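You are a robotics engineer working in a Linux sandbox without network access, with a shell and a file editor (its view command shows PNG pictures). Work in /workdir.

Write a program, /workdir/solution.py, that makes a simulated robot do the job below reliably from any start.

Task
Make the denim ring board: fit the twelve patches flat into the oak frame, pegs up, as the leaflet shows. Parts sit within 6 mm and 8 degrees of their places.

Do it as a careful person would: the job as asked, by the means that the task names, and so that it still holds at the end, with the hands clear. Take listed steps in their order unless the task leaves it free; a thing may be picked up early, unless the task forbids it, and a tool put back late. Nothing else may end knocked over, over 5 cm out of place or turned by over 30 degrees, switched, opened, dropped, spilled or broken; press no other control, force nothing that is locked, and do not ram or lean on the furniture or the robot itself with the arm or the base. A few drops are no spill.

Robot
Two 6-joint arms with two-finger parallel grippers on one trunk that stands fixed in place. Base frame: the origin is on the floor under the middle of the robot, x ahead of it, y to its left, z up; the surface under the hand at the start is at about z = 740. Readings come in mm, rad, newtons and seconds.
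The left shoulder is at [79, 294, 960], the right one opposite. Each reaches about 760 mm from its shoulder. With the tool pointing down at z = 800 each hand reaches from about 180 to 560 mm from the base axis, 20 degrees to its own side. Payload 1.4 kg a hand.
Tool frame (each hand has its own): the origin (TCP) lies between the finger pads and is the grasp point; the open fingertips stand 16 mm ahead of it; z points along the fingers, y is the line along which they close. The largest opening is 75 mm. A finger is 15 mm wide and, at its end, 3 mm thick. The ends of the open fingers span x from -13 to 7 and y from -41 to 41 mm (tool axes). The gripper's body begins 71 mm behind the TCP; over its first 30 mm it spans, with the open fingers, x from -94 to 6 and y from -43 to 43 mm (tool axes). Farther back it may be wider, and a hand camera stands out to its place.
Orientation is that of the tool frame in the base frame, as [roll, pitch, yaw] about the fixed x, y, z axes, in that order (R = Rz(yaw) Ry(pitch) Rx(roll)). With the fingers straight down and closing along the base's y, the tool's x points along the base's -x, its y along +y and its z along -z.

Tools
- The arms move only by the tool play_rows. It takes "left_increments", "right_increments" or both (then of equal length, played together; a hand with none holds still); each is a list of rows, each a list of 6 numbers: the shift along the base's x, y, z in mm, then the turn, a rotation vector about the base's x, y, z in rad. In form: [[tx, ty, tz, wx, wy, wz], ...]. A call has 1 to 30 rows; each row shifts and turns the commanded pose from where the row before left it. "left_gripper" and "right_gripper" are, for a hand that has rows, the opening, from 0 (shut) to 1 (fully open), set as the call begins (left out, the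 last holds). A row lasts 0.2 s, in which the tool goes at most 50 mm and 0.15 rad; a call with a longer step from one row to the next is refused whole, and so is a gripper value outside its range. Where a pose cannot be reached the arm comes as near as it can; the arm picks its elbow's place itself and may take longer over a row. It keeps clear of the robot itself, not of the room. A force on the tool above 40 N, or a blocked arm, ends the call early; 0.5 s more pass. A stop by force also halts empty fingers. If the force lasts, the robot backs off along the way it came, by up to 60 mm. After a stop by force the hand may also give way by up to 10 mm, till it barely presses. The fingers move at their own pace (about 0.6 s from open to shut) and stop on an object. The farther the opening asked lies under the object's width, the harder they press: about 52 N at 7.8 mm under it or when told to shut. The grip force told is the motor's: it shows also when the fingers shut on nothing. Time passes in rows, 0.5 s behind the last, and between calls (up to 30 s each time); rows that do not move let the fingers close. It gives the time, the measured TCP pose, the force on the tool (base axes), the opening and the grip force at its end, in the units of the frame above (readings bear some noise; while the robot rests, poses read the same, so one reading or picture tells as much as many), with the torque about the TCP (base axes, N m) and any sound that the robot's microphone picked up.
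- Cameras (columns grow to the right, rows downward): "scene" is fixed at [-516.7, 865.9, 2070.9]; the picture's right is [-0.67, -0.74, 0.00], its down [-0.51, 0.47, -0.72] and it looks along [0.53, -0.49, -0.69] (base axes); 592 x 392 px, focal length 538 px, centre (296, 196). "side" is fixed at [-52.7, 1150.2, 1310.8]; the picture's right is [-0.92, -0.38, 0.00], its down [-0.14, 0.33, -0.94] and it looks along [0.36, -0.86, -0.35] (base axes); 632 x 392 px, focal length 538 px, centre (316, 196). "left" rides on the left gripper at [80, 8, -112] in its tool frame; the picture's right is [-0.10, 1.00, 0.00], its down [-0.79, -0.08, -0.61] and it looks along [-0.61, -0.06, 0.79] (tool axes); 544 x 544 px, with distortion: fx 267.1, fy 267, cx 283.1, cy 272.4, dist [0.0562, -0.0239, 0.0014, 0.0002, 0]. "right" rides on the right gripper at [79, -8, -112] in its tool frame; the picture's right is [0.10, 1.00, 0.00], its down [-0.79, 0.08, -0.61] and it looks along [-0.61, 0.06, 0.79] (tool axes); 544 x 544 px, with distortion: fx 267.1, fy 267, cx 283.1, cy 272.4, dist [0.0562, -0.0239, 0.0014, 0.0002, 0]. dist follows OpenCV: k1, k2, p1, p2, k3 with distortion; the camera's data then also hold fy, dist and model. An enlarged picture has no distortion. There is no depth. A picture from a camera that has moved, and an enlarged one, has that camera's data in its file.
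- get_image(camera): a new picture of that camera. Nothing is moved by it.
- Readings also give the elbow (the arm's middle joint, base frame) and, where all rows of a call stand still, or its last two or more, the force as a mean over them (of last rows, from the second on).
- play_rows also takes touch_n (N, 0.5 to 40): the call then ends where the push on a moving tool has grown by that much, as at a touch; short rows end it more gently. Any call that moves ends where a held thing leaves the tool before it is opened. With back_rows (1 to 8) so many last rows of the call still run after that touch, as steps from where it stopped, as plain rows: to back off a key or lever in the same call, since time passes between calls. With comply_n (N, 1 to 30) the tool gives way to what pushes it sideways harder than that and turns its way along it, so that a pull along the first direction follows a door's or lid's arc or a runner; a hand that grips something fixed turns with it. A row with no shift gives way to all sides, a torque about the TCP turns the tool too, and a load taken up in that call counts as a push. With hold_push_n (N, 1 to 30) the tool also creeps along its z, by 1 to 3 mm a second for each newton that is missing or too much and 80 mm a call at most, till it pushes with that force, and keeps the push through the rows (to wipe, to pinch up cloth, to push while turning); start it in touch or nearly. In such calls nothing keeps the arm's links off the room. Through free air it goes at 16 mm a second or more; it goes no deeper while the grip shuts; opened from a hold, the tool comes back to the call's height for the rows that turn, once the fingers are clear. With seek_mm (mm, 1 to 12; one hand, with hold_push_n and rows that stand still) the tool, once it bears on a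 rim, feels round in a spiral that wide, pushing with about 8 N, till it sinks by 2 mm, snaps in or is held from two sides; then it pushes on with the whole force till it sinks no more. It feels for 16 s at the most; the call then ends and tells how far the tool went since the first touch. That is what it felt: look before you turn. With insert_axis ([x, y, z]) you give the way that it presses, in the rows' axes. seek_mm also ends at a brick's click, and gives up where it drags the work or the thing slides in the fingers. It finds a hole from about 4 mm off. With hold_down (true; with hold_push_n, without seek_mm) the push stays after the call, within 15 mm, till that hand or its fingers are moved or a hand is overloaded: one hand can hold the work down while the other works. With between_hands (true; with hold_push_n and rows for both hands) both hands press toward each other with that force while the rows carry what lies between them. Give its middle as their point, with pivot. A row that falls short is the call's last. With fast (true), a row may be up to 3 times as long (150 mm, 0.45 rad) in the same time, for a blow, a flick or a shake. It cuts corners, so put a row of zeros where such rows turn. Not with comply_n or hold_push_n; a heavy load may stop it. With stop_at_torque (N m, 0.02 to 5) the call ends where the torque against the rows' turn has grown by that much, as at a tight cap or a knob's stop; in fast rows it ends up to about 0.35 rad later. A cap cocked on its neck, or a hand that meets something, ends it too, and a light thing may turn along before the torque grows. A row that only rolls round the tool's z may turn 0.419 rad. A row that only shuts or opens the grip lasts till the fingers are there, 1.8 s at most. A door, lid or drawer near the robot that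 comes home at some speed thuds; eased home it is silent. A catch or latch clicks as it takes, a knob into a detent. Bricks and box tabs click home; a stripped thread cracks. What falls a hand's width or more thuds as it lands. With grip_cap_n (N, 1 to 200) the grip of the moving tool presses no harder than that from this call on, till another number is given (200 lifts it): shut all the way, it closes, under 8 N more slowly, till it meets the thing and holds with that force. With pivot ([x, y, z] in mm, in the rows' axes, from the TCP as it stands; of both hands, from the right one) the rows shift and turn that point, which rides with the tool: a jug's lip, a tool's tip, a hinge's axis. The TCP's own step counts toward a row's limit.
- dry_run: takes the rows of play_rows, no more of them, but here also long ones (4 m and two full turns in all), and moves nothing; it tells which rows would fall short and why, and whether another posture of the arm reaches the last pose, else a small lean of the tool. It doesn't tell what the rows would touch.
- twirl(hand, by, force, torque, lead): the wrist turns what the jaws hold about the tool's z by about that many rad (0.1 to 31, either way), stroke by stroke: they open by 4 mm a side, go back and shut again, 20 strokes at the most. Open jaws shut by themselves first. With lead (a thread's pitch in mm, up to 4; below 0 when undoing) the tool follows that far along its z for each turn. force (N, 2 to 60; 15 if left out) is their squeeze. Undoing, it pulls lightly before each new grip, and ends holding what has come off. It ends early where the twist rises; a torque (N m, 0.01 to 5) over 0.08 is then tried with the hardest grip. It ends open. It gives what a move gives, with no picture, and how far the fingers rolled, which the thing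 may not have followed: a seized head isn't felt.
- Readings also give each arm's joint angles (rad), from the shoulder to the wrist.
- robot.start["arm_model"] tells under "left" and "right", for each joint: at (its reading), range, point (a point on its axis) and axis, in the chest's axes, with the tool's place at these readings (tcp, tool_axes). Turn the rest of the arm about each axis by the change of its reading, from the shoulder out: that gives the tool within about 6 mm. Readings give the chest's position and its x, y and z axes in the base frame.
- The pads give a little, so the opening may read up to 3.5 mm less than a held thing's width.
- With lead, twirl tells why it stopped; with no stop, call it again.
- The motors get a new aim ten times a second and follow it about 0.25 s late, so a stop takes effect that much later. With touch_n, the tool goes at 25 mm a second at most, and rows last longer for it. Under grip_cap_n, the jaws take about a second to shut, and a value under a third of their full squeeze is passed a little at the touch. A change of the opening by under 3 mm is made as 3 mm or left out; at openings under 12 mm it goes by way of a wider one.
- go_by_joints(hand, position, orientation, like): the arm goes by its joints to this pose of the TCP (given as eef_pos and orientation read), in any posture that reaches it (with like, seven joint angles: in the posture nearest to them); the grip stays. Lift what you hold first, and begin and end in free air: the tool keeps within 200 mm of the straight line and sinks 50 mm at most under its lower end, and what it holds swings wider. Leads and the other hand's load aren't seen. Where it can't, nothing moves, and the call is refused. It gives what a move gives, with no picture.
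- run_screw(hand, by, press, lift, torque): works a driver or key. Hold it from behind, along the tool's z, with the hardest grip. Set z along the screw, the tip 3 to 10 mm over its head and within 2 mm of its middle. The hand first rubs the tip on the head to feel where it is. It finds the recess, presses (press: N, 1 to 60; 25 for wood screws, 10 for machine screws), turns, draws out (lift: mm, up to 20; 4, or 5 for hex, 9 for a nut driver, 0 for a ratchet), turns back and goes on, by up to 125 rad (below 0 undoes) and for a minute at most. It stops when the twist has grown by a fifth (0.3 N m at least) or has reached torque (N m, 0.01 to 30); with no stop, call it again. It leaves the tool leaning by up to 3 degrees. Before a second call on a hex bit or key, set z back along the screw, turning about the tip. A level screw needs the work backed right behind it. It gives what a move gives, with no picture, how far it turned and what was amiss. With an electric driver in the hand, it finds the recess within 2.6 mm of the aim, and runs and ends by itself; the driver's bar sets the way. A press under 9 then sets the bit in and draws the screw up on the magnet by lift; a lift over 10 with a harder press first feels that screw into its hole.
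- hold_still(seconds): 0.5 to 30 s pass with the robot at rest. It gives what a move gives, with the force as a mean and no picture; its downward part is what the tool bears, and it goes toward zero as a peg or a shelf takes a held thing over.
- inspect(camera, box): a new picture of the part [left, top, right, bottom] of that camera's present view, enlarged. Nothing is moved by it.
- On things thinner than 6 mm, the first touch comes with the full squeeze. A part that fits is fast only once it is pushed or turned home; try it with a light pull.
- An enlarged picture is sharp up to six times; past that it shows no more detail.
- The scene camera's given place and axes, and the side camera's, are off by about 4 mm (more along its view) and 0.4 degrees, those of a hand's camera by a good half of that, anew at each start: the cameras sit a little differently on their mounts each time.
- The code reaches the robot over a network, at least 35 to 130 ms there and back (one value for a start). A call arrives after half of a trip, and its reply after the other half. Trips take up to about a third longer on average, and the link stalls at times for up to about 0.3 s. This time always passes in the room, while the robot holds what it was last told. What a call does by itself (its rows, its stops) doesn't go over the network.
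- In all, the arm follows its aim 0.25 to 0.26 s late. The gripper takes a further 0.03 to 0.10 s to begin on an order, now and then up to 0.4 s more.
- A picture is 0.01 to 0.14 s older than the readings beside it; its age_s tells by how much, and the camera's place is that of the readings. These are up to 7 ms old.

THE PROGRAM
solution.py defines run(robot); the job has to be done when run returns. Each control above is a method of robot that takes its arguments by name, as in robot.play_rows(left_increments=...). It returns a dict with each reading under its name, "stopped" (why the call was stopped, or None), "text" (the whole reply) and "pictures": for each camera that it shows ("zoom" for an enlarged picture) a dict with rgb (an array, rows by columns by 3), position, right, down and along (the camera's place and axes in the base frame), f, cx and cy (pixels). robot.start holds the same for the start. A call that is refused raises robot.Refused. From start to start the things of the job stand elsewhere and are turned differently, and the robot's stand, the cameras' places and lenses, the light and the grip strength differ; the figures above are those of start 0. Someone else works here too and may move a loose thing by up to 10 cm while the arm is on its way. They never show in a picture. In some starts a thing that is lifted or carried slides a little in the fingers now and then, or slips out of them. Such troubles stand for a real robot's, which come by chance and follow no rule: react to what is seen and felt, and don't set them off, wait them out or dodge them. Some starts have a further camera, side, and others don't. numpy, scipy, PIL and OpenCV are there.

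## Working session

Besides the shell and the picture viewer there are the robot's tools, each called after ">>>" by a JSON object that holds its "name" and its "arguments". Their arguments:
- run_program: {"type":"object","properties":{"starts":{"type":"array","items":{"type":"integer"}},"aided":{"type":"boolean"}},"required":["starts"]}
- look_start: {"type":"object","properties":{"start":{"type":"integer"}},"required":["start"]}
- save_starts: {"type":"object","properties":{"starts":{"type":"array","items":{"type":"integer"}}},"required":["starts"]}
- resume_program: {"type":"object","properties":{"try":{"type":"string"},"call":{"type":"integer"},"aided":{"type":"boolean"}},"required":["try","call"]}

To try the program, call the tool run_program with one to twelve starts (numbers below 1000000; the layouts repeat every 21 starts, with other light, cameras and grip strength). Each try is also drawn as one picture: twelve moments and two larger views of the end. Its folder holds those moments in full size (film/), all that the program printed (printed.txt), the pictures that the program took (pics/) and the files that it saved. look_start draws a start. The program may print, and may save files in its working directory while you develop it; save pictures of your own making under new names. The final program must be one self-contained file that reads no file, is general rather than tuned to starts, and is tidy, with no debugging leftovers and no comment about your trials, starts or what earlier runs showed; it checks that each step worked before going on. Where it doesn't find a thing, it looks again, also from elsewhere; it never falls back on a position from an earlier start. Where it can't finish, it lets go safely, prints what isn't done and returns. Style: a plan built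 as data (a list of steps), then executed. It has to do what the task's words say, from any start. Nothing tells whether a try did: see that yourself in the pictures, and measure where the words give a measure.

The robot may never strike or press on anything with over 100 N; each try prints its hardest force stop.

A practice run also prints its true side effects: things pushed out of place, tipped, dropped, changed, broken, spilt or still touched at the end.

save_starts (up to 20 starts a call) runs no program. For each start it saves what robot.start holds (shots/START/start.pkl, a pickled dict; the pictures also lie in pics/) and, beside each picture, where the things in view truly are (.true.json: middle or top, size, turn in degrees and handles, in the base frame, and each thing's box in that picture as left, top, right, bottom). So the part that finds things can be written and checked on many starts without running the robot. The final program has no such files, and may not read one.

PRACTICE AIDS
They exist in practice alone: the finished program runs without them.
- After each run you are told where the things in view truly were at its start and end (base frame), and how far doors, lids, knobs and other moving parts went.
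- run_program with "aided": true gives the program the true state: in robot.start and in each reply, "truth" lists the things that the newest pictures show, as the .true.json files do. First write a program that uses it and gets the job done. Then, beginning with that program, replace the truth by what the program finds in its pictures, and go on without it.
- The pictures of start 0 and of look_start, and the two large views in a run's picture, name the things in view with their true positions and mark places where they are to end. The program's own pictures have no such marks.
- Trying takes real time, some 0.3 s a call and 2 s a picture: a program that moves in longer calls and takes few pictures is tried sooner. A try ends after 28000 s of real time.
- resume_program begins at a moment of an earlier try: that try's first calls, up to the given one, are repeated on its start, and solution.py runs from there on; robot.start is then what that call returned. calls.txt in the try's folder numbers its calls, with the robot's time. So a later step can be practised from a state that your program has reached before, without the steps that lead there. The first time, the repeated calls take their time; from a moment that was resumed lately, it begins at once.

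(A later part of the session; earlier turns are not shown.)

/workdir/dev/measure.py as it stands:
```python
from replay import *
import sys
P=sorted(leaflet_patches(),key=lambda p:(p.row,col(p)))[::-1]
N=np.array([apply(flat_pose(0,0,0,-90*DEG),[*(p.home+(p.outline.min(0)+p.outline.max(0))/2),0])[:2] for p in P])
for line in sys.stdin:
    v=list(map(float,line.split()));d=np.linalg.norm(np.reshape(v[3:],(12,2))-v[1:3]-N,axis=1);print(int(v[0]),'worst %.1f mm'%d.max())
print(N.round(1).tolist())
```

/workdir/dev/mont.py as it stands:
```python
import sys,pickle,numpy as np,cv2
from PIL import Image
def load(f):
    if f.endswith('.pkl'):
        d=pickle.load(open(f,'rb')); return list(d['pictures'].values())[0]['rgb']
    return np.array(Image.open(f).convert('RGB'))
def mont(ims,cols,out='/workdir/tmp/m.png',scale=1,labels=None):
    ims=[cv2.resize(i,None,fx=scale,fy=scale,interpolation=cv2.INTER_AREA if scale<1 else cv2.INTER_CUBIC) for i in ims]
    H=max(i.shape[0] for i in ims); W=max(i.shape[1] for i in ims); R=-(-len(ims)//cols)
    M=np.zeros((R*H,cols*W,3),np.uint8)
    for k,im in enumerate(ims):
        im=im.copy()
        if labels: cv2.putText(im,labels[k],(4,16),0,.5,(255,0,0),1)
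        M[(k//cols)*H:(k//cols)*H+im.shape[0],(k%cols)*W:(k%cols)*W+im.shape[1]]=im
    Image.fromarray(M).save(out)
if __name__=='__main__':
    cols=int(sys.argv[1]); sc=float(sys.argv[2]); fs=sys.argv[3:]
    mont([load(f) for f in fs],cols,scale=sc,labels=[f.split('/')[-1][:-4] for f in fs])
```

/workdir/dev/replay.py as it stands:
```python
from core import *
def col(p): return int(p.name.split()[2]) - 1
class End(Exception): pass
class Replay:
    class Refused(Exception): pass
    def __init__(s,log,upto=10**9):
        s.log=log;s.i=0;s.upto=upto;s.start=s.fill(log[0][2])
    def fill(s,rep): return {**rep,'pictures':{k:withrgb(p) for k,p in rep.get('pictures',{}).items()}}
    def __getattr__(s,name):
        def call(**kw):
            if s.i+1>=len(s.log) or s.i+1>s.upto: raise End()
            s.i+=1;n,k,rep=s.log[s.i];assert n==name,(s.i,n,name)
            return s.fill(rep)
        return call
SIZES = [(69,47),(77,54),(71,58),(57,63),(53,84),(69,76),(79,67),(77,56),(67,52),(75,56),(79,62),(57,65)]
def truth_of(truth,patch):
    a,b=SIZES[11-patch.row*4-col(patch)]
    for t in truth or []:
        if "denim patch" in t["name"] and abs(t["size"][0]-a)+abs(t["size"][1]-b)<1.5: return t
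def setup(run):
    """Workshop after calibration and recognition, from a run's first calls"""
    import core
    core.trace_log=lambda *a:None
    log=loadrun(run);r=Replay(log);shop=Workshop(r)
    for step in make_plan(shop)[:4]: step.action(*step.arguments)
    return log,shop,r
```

```bash
cd /workdir/dev; python3 - <<'E'
import glob,json,collections
F=collections.defaultdict(set)
for f in glob.glob('/workdir/shots/*/**/*.true.json',recursive=True):
    s=int(f.split('/')[3]); d=json.load(open(f))
    L=d if isinstance(d,list) else next(v for v in d.values() if isinstance(v,list))
    for t in L:
        if t.get('name')=='oak frame': F[s%21].add(tuple(t['centre'][:2]))
print(sorted(F.items()))
E
python3 measure.py <<'E'
52512 560 -70 496 12 500 -45 501 -107 507 -158 560 20 560 -26 562 -87 561 -148 623 14 621 -41 618 -106 617 -157
52513 560 -70 496 12 500 -45 502 -108 507 -158 561 20 560 -26 562 -87 561 -148 623 13 622 -43 618 -107 617 -158
52514 510 -70 446 12 450 -46 452 -108 457 -158 511 19 510 -26 512 -86 511 -148 573 13 572 -44 568 -108 567 -158
52515 510 -20 447 63 450 5 452 -56 458 -107 511 71 511 25 512 -34 511 -98 573 63 572 8 568 -57 567 -108
52516 510 -70 446 13 450 -44 453 -109 458 -157 511 21 510 -24 512 -85 511 -147 573 14 572 -41 568 -107 567 -157
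52517 560 30 496 112 500 55 502 -8 506 -58 561 120 560 75 562 13 561 -48 623 113 622 56 618 -8 617 -58
52518 510 -20 446 63 449 6 452 -57 456 -107 511 71 510 26 512 -35 510 -97 573 64 571 7 568 -57 566 -108
52519 510 -20 446 61 451 5 452 -56 458 -109 511 69 510 24 512 -36 511 -99 573 62 572 6 568 -59 567 -109
52520 510 -20 447 62 450 4 452 -56 458 -109 511 69 510 24 512 -37 511 -99 573 62 572 6 568 -58 567 -109
E
for s in 52514 52516 52519 52520; do ls ../runs/038_start$s/pics | wc -l; ls ../runs/038_start$s/pics | tail -4; done
```

```text
[(0, {(510.0, -20.0)}), (1, {(510.0, -120.0)}), (2, {(510.0, 80.0)}), (3, {(510.0, -70.0)}), (4, {(510.0, -120.0)}), (5, {(510.0, 80.0)}), (6, {(510.0, 80.0)}), (7, {(510.0, -120.0)}), (8, {(510.0, -20.0)}), (9, {(510.0, -20.0)}), (10, {(510.0, 30.0)}), (11, {(510.0, 30.0)}), (12, {(560.0, -70.0)}), (13, {(560.0, -70.0)}), (14, {(510.0, -70.0)}), (16, {(510.0, -70.0)}), (17, {(560.0, 30.0)}), (18, {(510.0, -20.0)}), (19, {(510.0, -20.0)})]
52512 worst 3.1 mm
52513 worst 3.2 mm
52514 worst 3.3 mm
52515 worst 4.3 mm
52516 worst 4.3 mm
52517 worst 3.2 mm
52518 worst 3.8 mm
52519 worst 4.2 mm
52520 worst 4.2 mm
[[-64.3, 82.1], [-60.7, 23.3], [-58.8, -38.3], [-56.1, -88.0], [-2.2, 90.0], [-2.6, 43.3], [-1.0, -16.3], [-2.1, -78.0], [61.8, 83.0], [60.0, 26.3], [56.8, -36.3], [55.2, -88.0]]
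658
872_zoom.json
872_zoom.png
873_zoom.json
873_zoom.png
488
680_zoom.json
680_zoom.png
681_zoom.json
681_zoom.png
526
792_zoom.json
792_zoom.png
793_zoom.json
793_zoom.png
492
682_zoom.json
682_zoom.png
683_zoom.json
683_zoom.png
```

```bash
cd /workdir/runs/038_start52514; cat pics/872_zoom.json; echo; ls pics | grep -v json | grep -v zoom | tail -80 | tr '\n' ' '; echo; tail -5 calls.txt; ls film
```

```text
{"position": [423.9, -137.1, 966.0], "right": [-0.5461, 0.8377, 0.0107], "down": [0.5212, 0.3297, 0.7871], "along": [0.6558, 0.4354, -0.6167], "f": 916.0, "cx": -3.0, "cy": 885.5, "age_s": 0.043}
372_left.png 376_left.png 383_left.png 397_left.png 415_right.png 419_right.png 423_right.png 428_right.png 432_right.png 436_right.png 451_right.png 455_right.png 459_right.png 463_right.png 467_right.png 471_right.png 483_right.png 499_left.png 518_right.png 522_right.png 526_right.png 531_right.png 535_right.png 539_right.png 543_right.png 547_right.png 560_right.png 564_right.png 568_right.png 572_right.png 576_right.png 580_right.png 585_right.png 589_right.png 593_right.png 597_right.png 601_right.png 607_right.png 615_right.png 628_right.png 635_right.png 643_left.png 649_left.png 655_left.png 670_right.png 675_right.png 679_right.png 691_left.png 696_left.png 700_left.png 711_right.png 715_right.png 719_right.png 734_left.png 738_left.png 742_left.png 746_left.png 750_left.png 754_left.png 758_left.png 762_left.png 776_left.png 780_left.png 784_left.png 788_left.png 792_left.png 796_left.png 801_left.png 806_left.png 820_right.png 824_right.png 828_right.png 832_right.png 836_right.png 840_right.png 845_right.png 849_right.png 853_right.png 857_right.png 861_right.png 
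815 1021.4 s inspect
816 1021.6 s inspect
817 1021.7 s inspect
818 1021.9 s inspect
819 1025.3 s play_rows
00_0s.png
01_34s.png
02_75s.png
03_119s.png
04_179s.png
05_259s.png
06_326s.png
07_452s.png
08_624s.png
09_767s.png
10_899s.png
11_1025s.png
```

```bash
cd /workdir/runs/038_start52514/pics; python3 /workdir/dev/mont.py 5 0.55 560_right.png 564_right.png 568_right.png 572_right.png 576_right.png 580_right.png 585_right.png 589_right.png 593_right.png 597_right.png 601_right.png 607_right.png 615_right.png 628_right.png 635_right.png 643_left.png 649_left.png 655_left.png 670_right.png 675_right.png; cp /workdir/tmp/m.png /workdir/tmp/m_a.png; python3 /workdir/dev/mont.py 6 0.5 679_right.png 691_left.png 696_left.png 700_left.png 711_right.png 715_right.png 719_right.png 734_left.png 738_left.png 742_left.png 746_left.png 750_left.png 754_left.png 758_left.png 762_left.png 776_left.png 780_left.png 784_left.png 788_left.png 792_left.png 796_left.png 801_left.png 806_left.png 820_right.png; ls | grep png | awk -F_ '$1>=640' | tr '\n' ' '
```

```text
643_left.png 644_zoom.png 645_zoom.png 646_zoom.png 649_left.png 650_zoom.png 651_zoom.png 652_zoom.png 655_left.png 656_zoom.png 657_zoom.png 658_zoom.png 663_zoom.png 669_zoom.png 670_right.png 674_zoom.png 675_right.png 679_right.png 680_zoom.png 684_zoom.png 690_zoom.png 691_left.png 695_zoom.png 696_left.png 700_left.png 701_zoom.png 705_zoom.png 710_zoom.png 711_right.png 714_zoom.png 715_right.png 719_right.png 720_zoom.png 724_zoom.png 733_zoom.png 734_left.png 737_zoom.png 738_left.png 741_zoom.png 742_left.png 745_zoom.png 746_left.png 749_zoom.png 750_left.png 753_zoom.png 754_left.png 757_zoom.png 758_left.png 762_left.png 763_zoom.png 767_zoom.png 775_zoom.png 776_left.png 779_zoom.png 780_left.png 783_zoom.png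 784_left.png 787_zoom.png 788_left.png 791_zoom.png 792_left.png 795_zoom.png 796_left.png 800_zoom.png 801_left.png 806_left.png 807_zoom.png 811_zoom.png 819_zoom.png 820_right.png 823_zoom.png 824_right.png 827_zoom.png 828_right.png 831_zoom.png 832_right.png 835_zoom.png 836_right.png 839_zoom.png 840_right.png 844_zoom.png 845_right.png 848_zoom.png 849_right.png 852_zoom.png 853_right.png 857_right.png 858_zoom.png 861_right.png 862_zoom.png 863_zoom.png 864_zoom.png 865_zoom.png 866_zoom.png 867_zoom.png 868_zoom.png 869_zoom.png 870_zoom.png 871_zoom.png 872_zoom.png 873_zoom.png 
```

View /workdir/tmp/m.png

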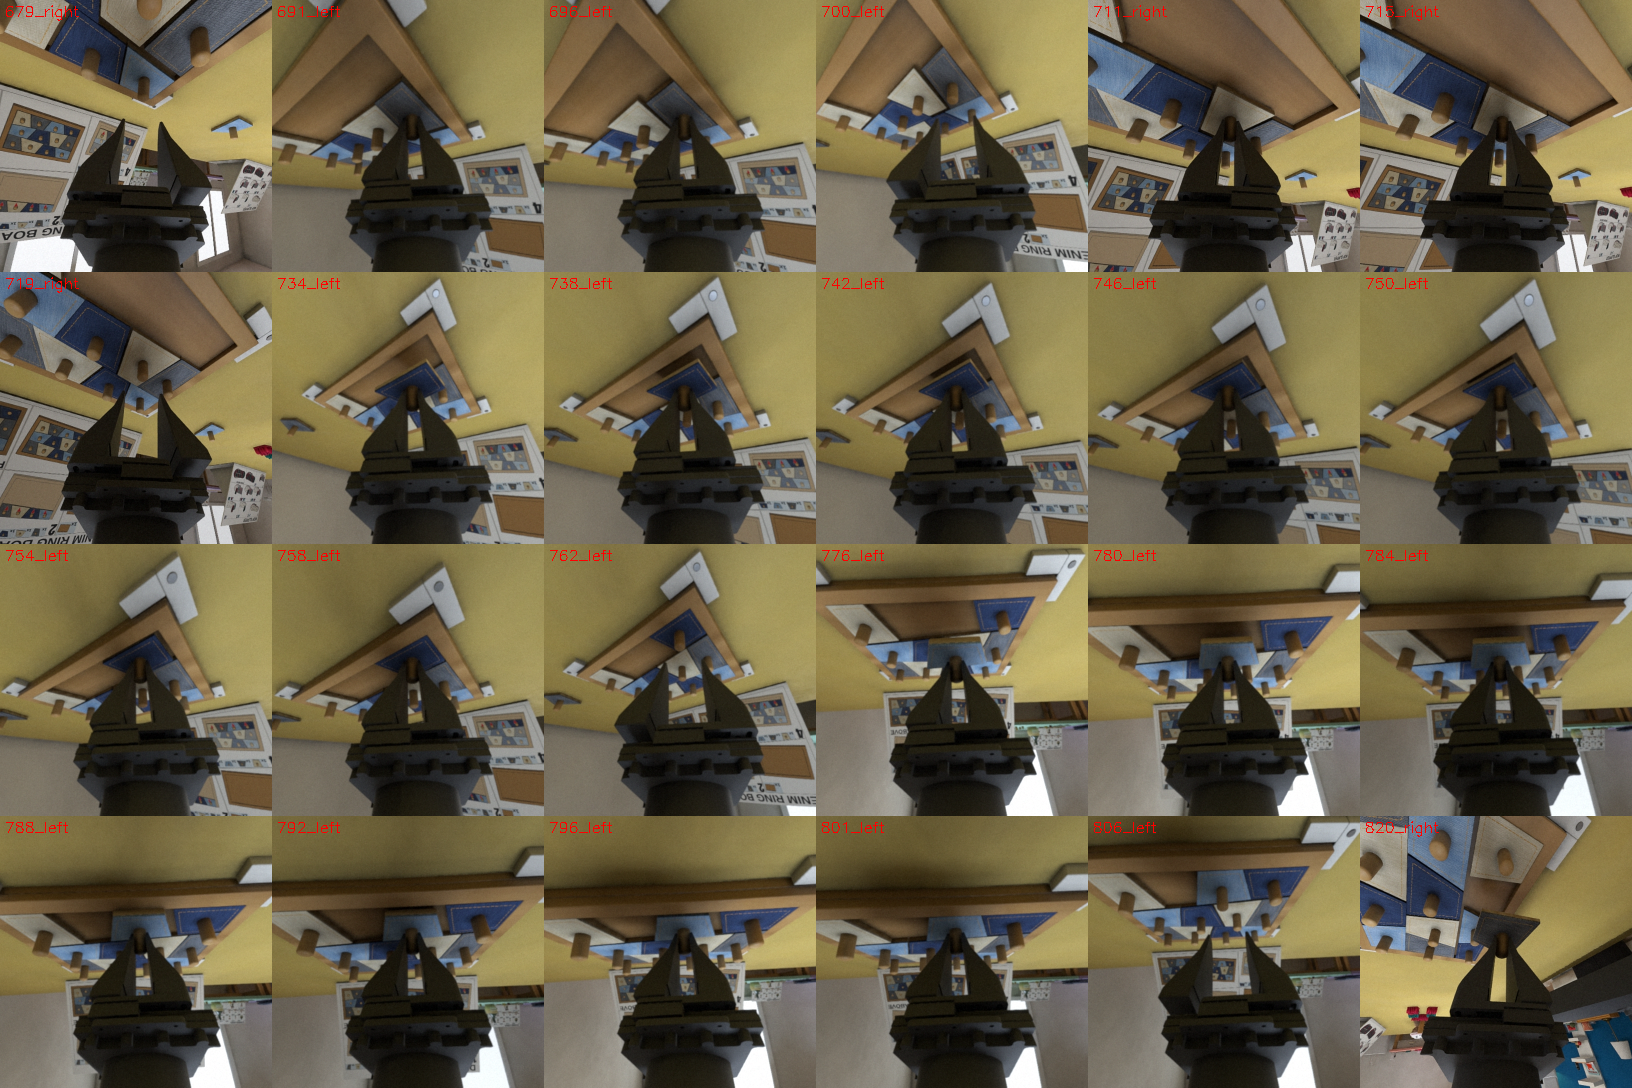

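View /workdir/tmp/m_a.png

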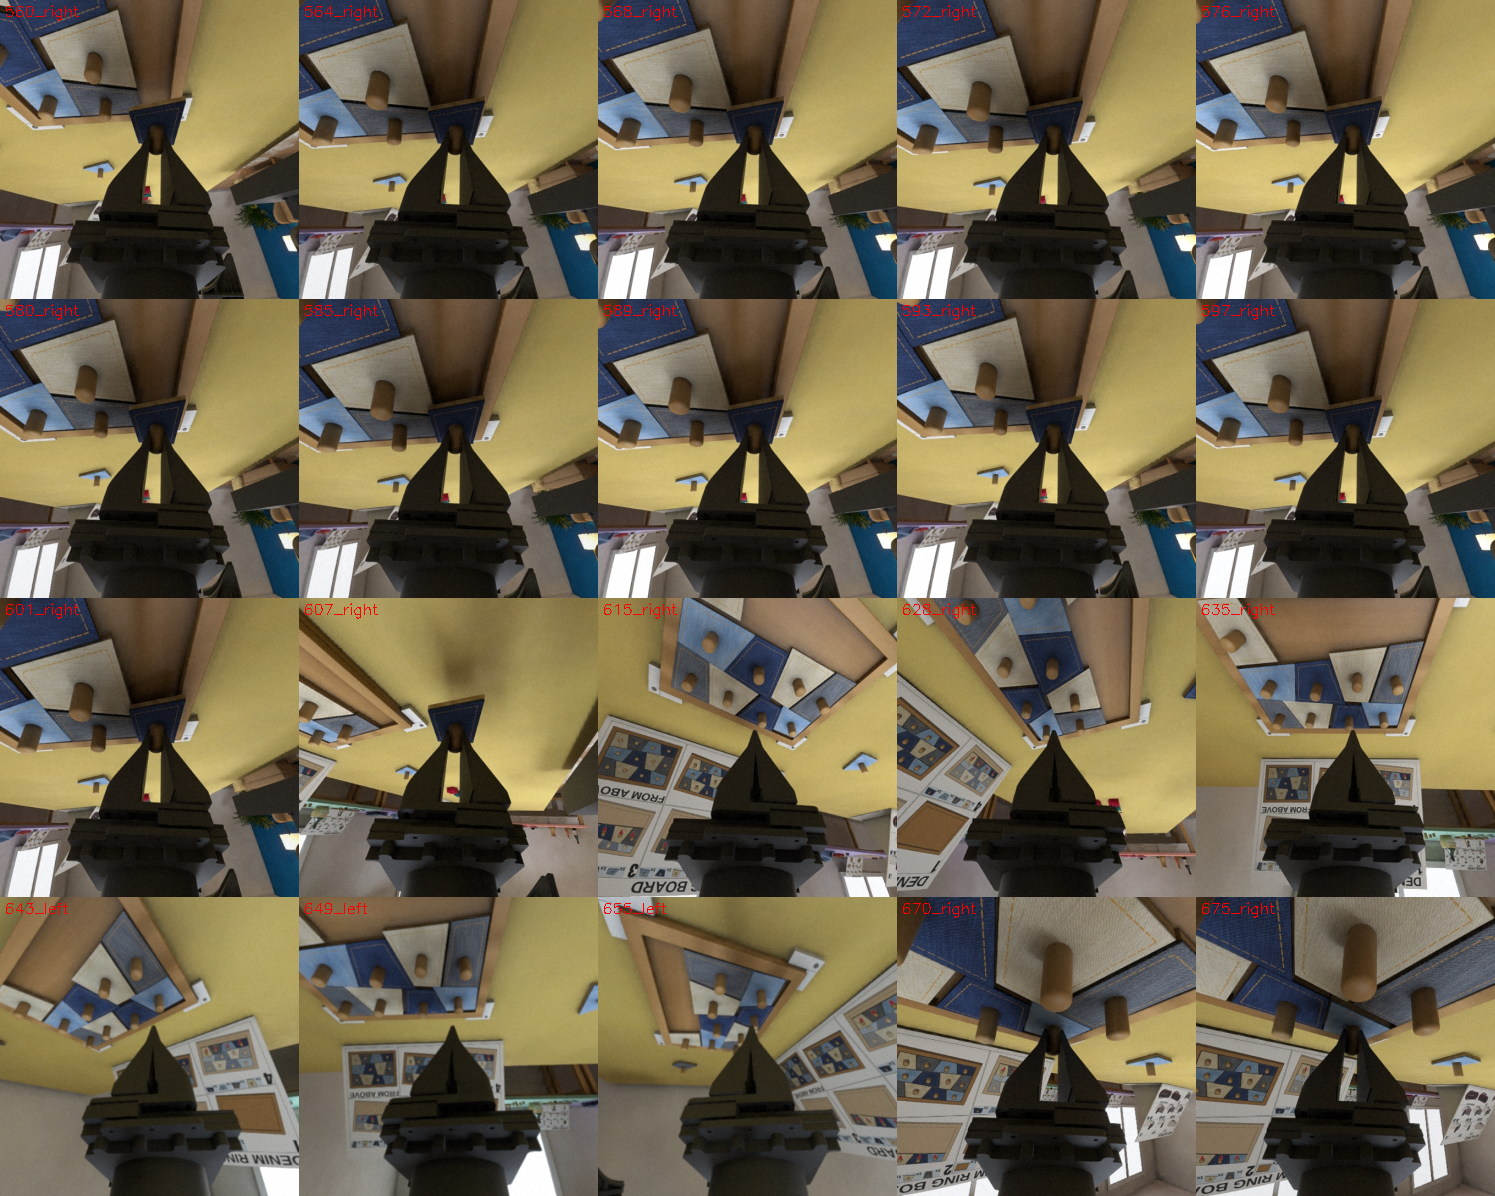

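```bash
cd /workdir/dev; python3 - <<'E'
import glob,json,numpy as np
from mont import *
for s in (52516,52519):
    fs=sorted(glob.glob(f'/workdir/runs/038_start{s}/pics/*.png'))
    out=[]
    for f in fs:
        j=json.load(open(f[:-4]+'.json')); im=Image.open(f); w,h=im.size
        d=np.array(j['along'])+(w/2-j['cx'])/j['f']*np.array(j['right'])+(h/2-j['cy'])/j['f']*np.array(j['down'])
        p=np.array(j['position']); q=p+d*(750-p[2])/d[2]
        out.append((f,q,p))
    tgt={52516:(483,-383),52519:(783,315)}[s]
    print(s)
    if s==52516:
        print(' '.join('%s(%d,%d|%d)'%(f.split('/')[-1][:5],q[0],q[1],p[2]) for f,q,p in out if np.hypot(*(q[:2]-tgt))<130))
    else:
        print(' '.join('%s(%d,%d|%d)'%(f.split('/')[-1][:5],q[0],q[1],p[2]) for f,q,p in out if q[1]>130))
E
```

```text
52516
035_r(411,-443|1104) 086_l(459,-281|996) 291_z(587,-410|911) 410_z(465,-377|910) 419_z(469,-403|914) 422_r(606,-409|1013) 423_z(421,-329|1013) 426_z(409,-344|911)
52519
000_l(456,433|1113) 005_l(420,406|1104) 009_l(638,552|1123) 012_l(924,403|1079) 016_l(651,262|1139) 073_r(544,144|1023) 099_z(492,412|922) 184_r(239,388|857) 234_z(665,294|871) 244_z(647,192|867) 253_z(580,281|880) 382_z(767,309|829) 393_z(717,324|864) 400_z(713,314|856) 403_l(932,296|941) 404_z(759,290|941) 407_z(770,284|830) 418_z(781,296|831) 421_l(1124,268|906) 422_z(734,298|906) 425_z(756,287|830) 436_z(707,307|857) 446_z(605,223|851) 454_z(495,275|912) 483_z(313,263|891) 693_z(555,221|892)
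```

```bash
cd /workdir/runs; A=038_start52516/pics; B=038_start52519/pics; python3 /workdir/dev/mont.py 6 0.5 $(ls $A/*.png | awk -F'[/_]' '$4>=410 && $4<=432') ; cp /workdir/tmp/m.png /workdir/tmp/m_b.png;  python3 /workdir/dev/mont.py 6 0.45 $(ls $B/*.png | awk -F'[/_]' '$4>=382 && $4<=440')
```

```text
(no output)
```

View /workdir/tmp/m_b.png

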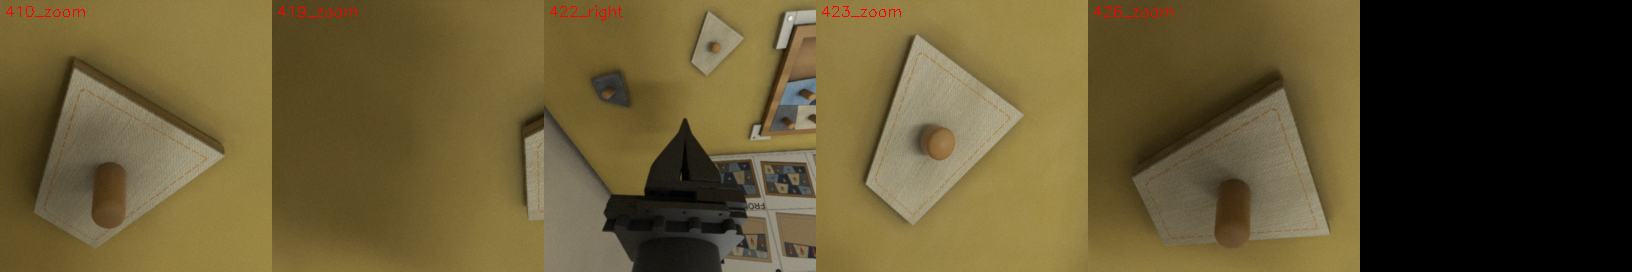

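View /workdir/tmp/m.png

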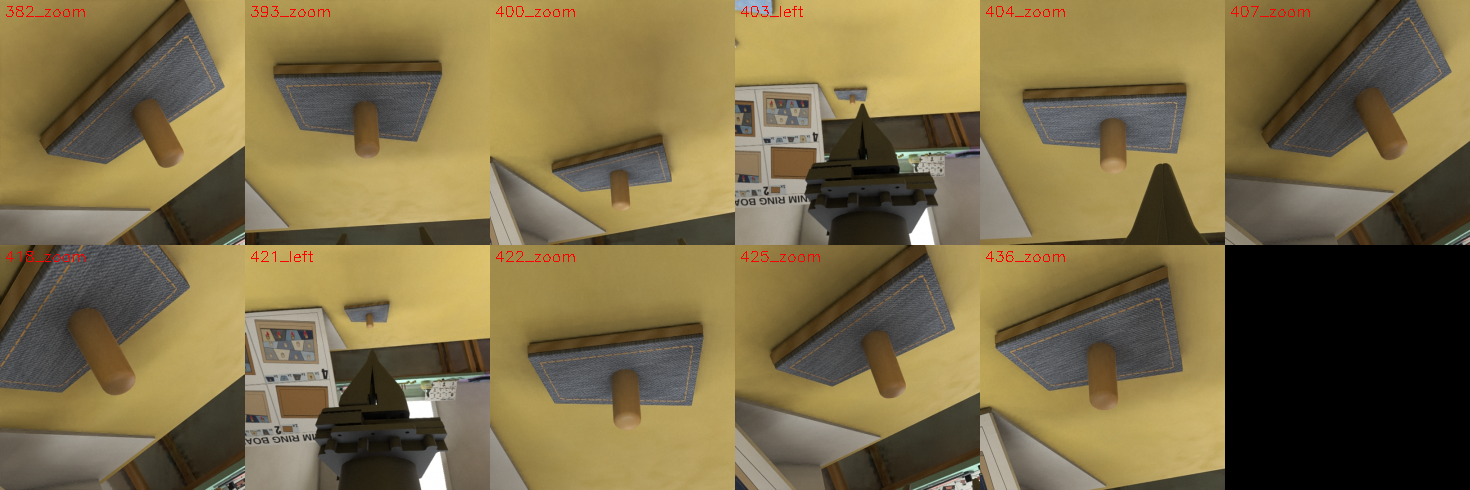

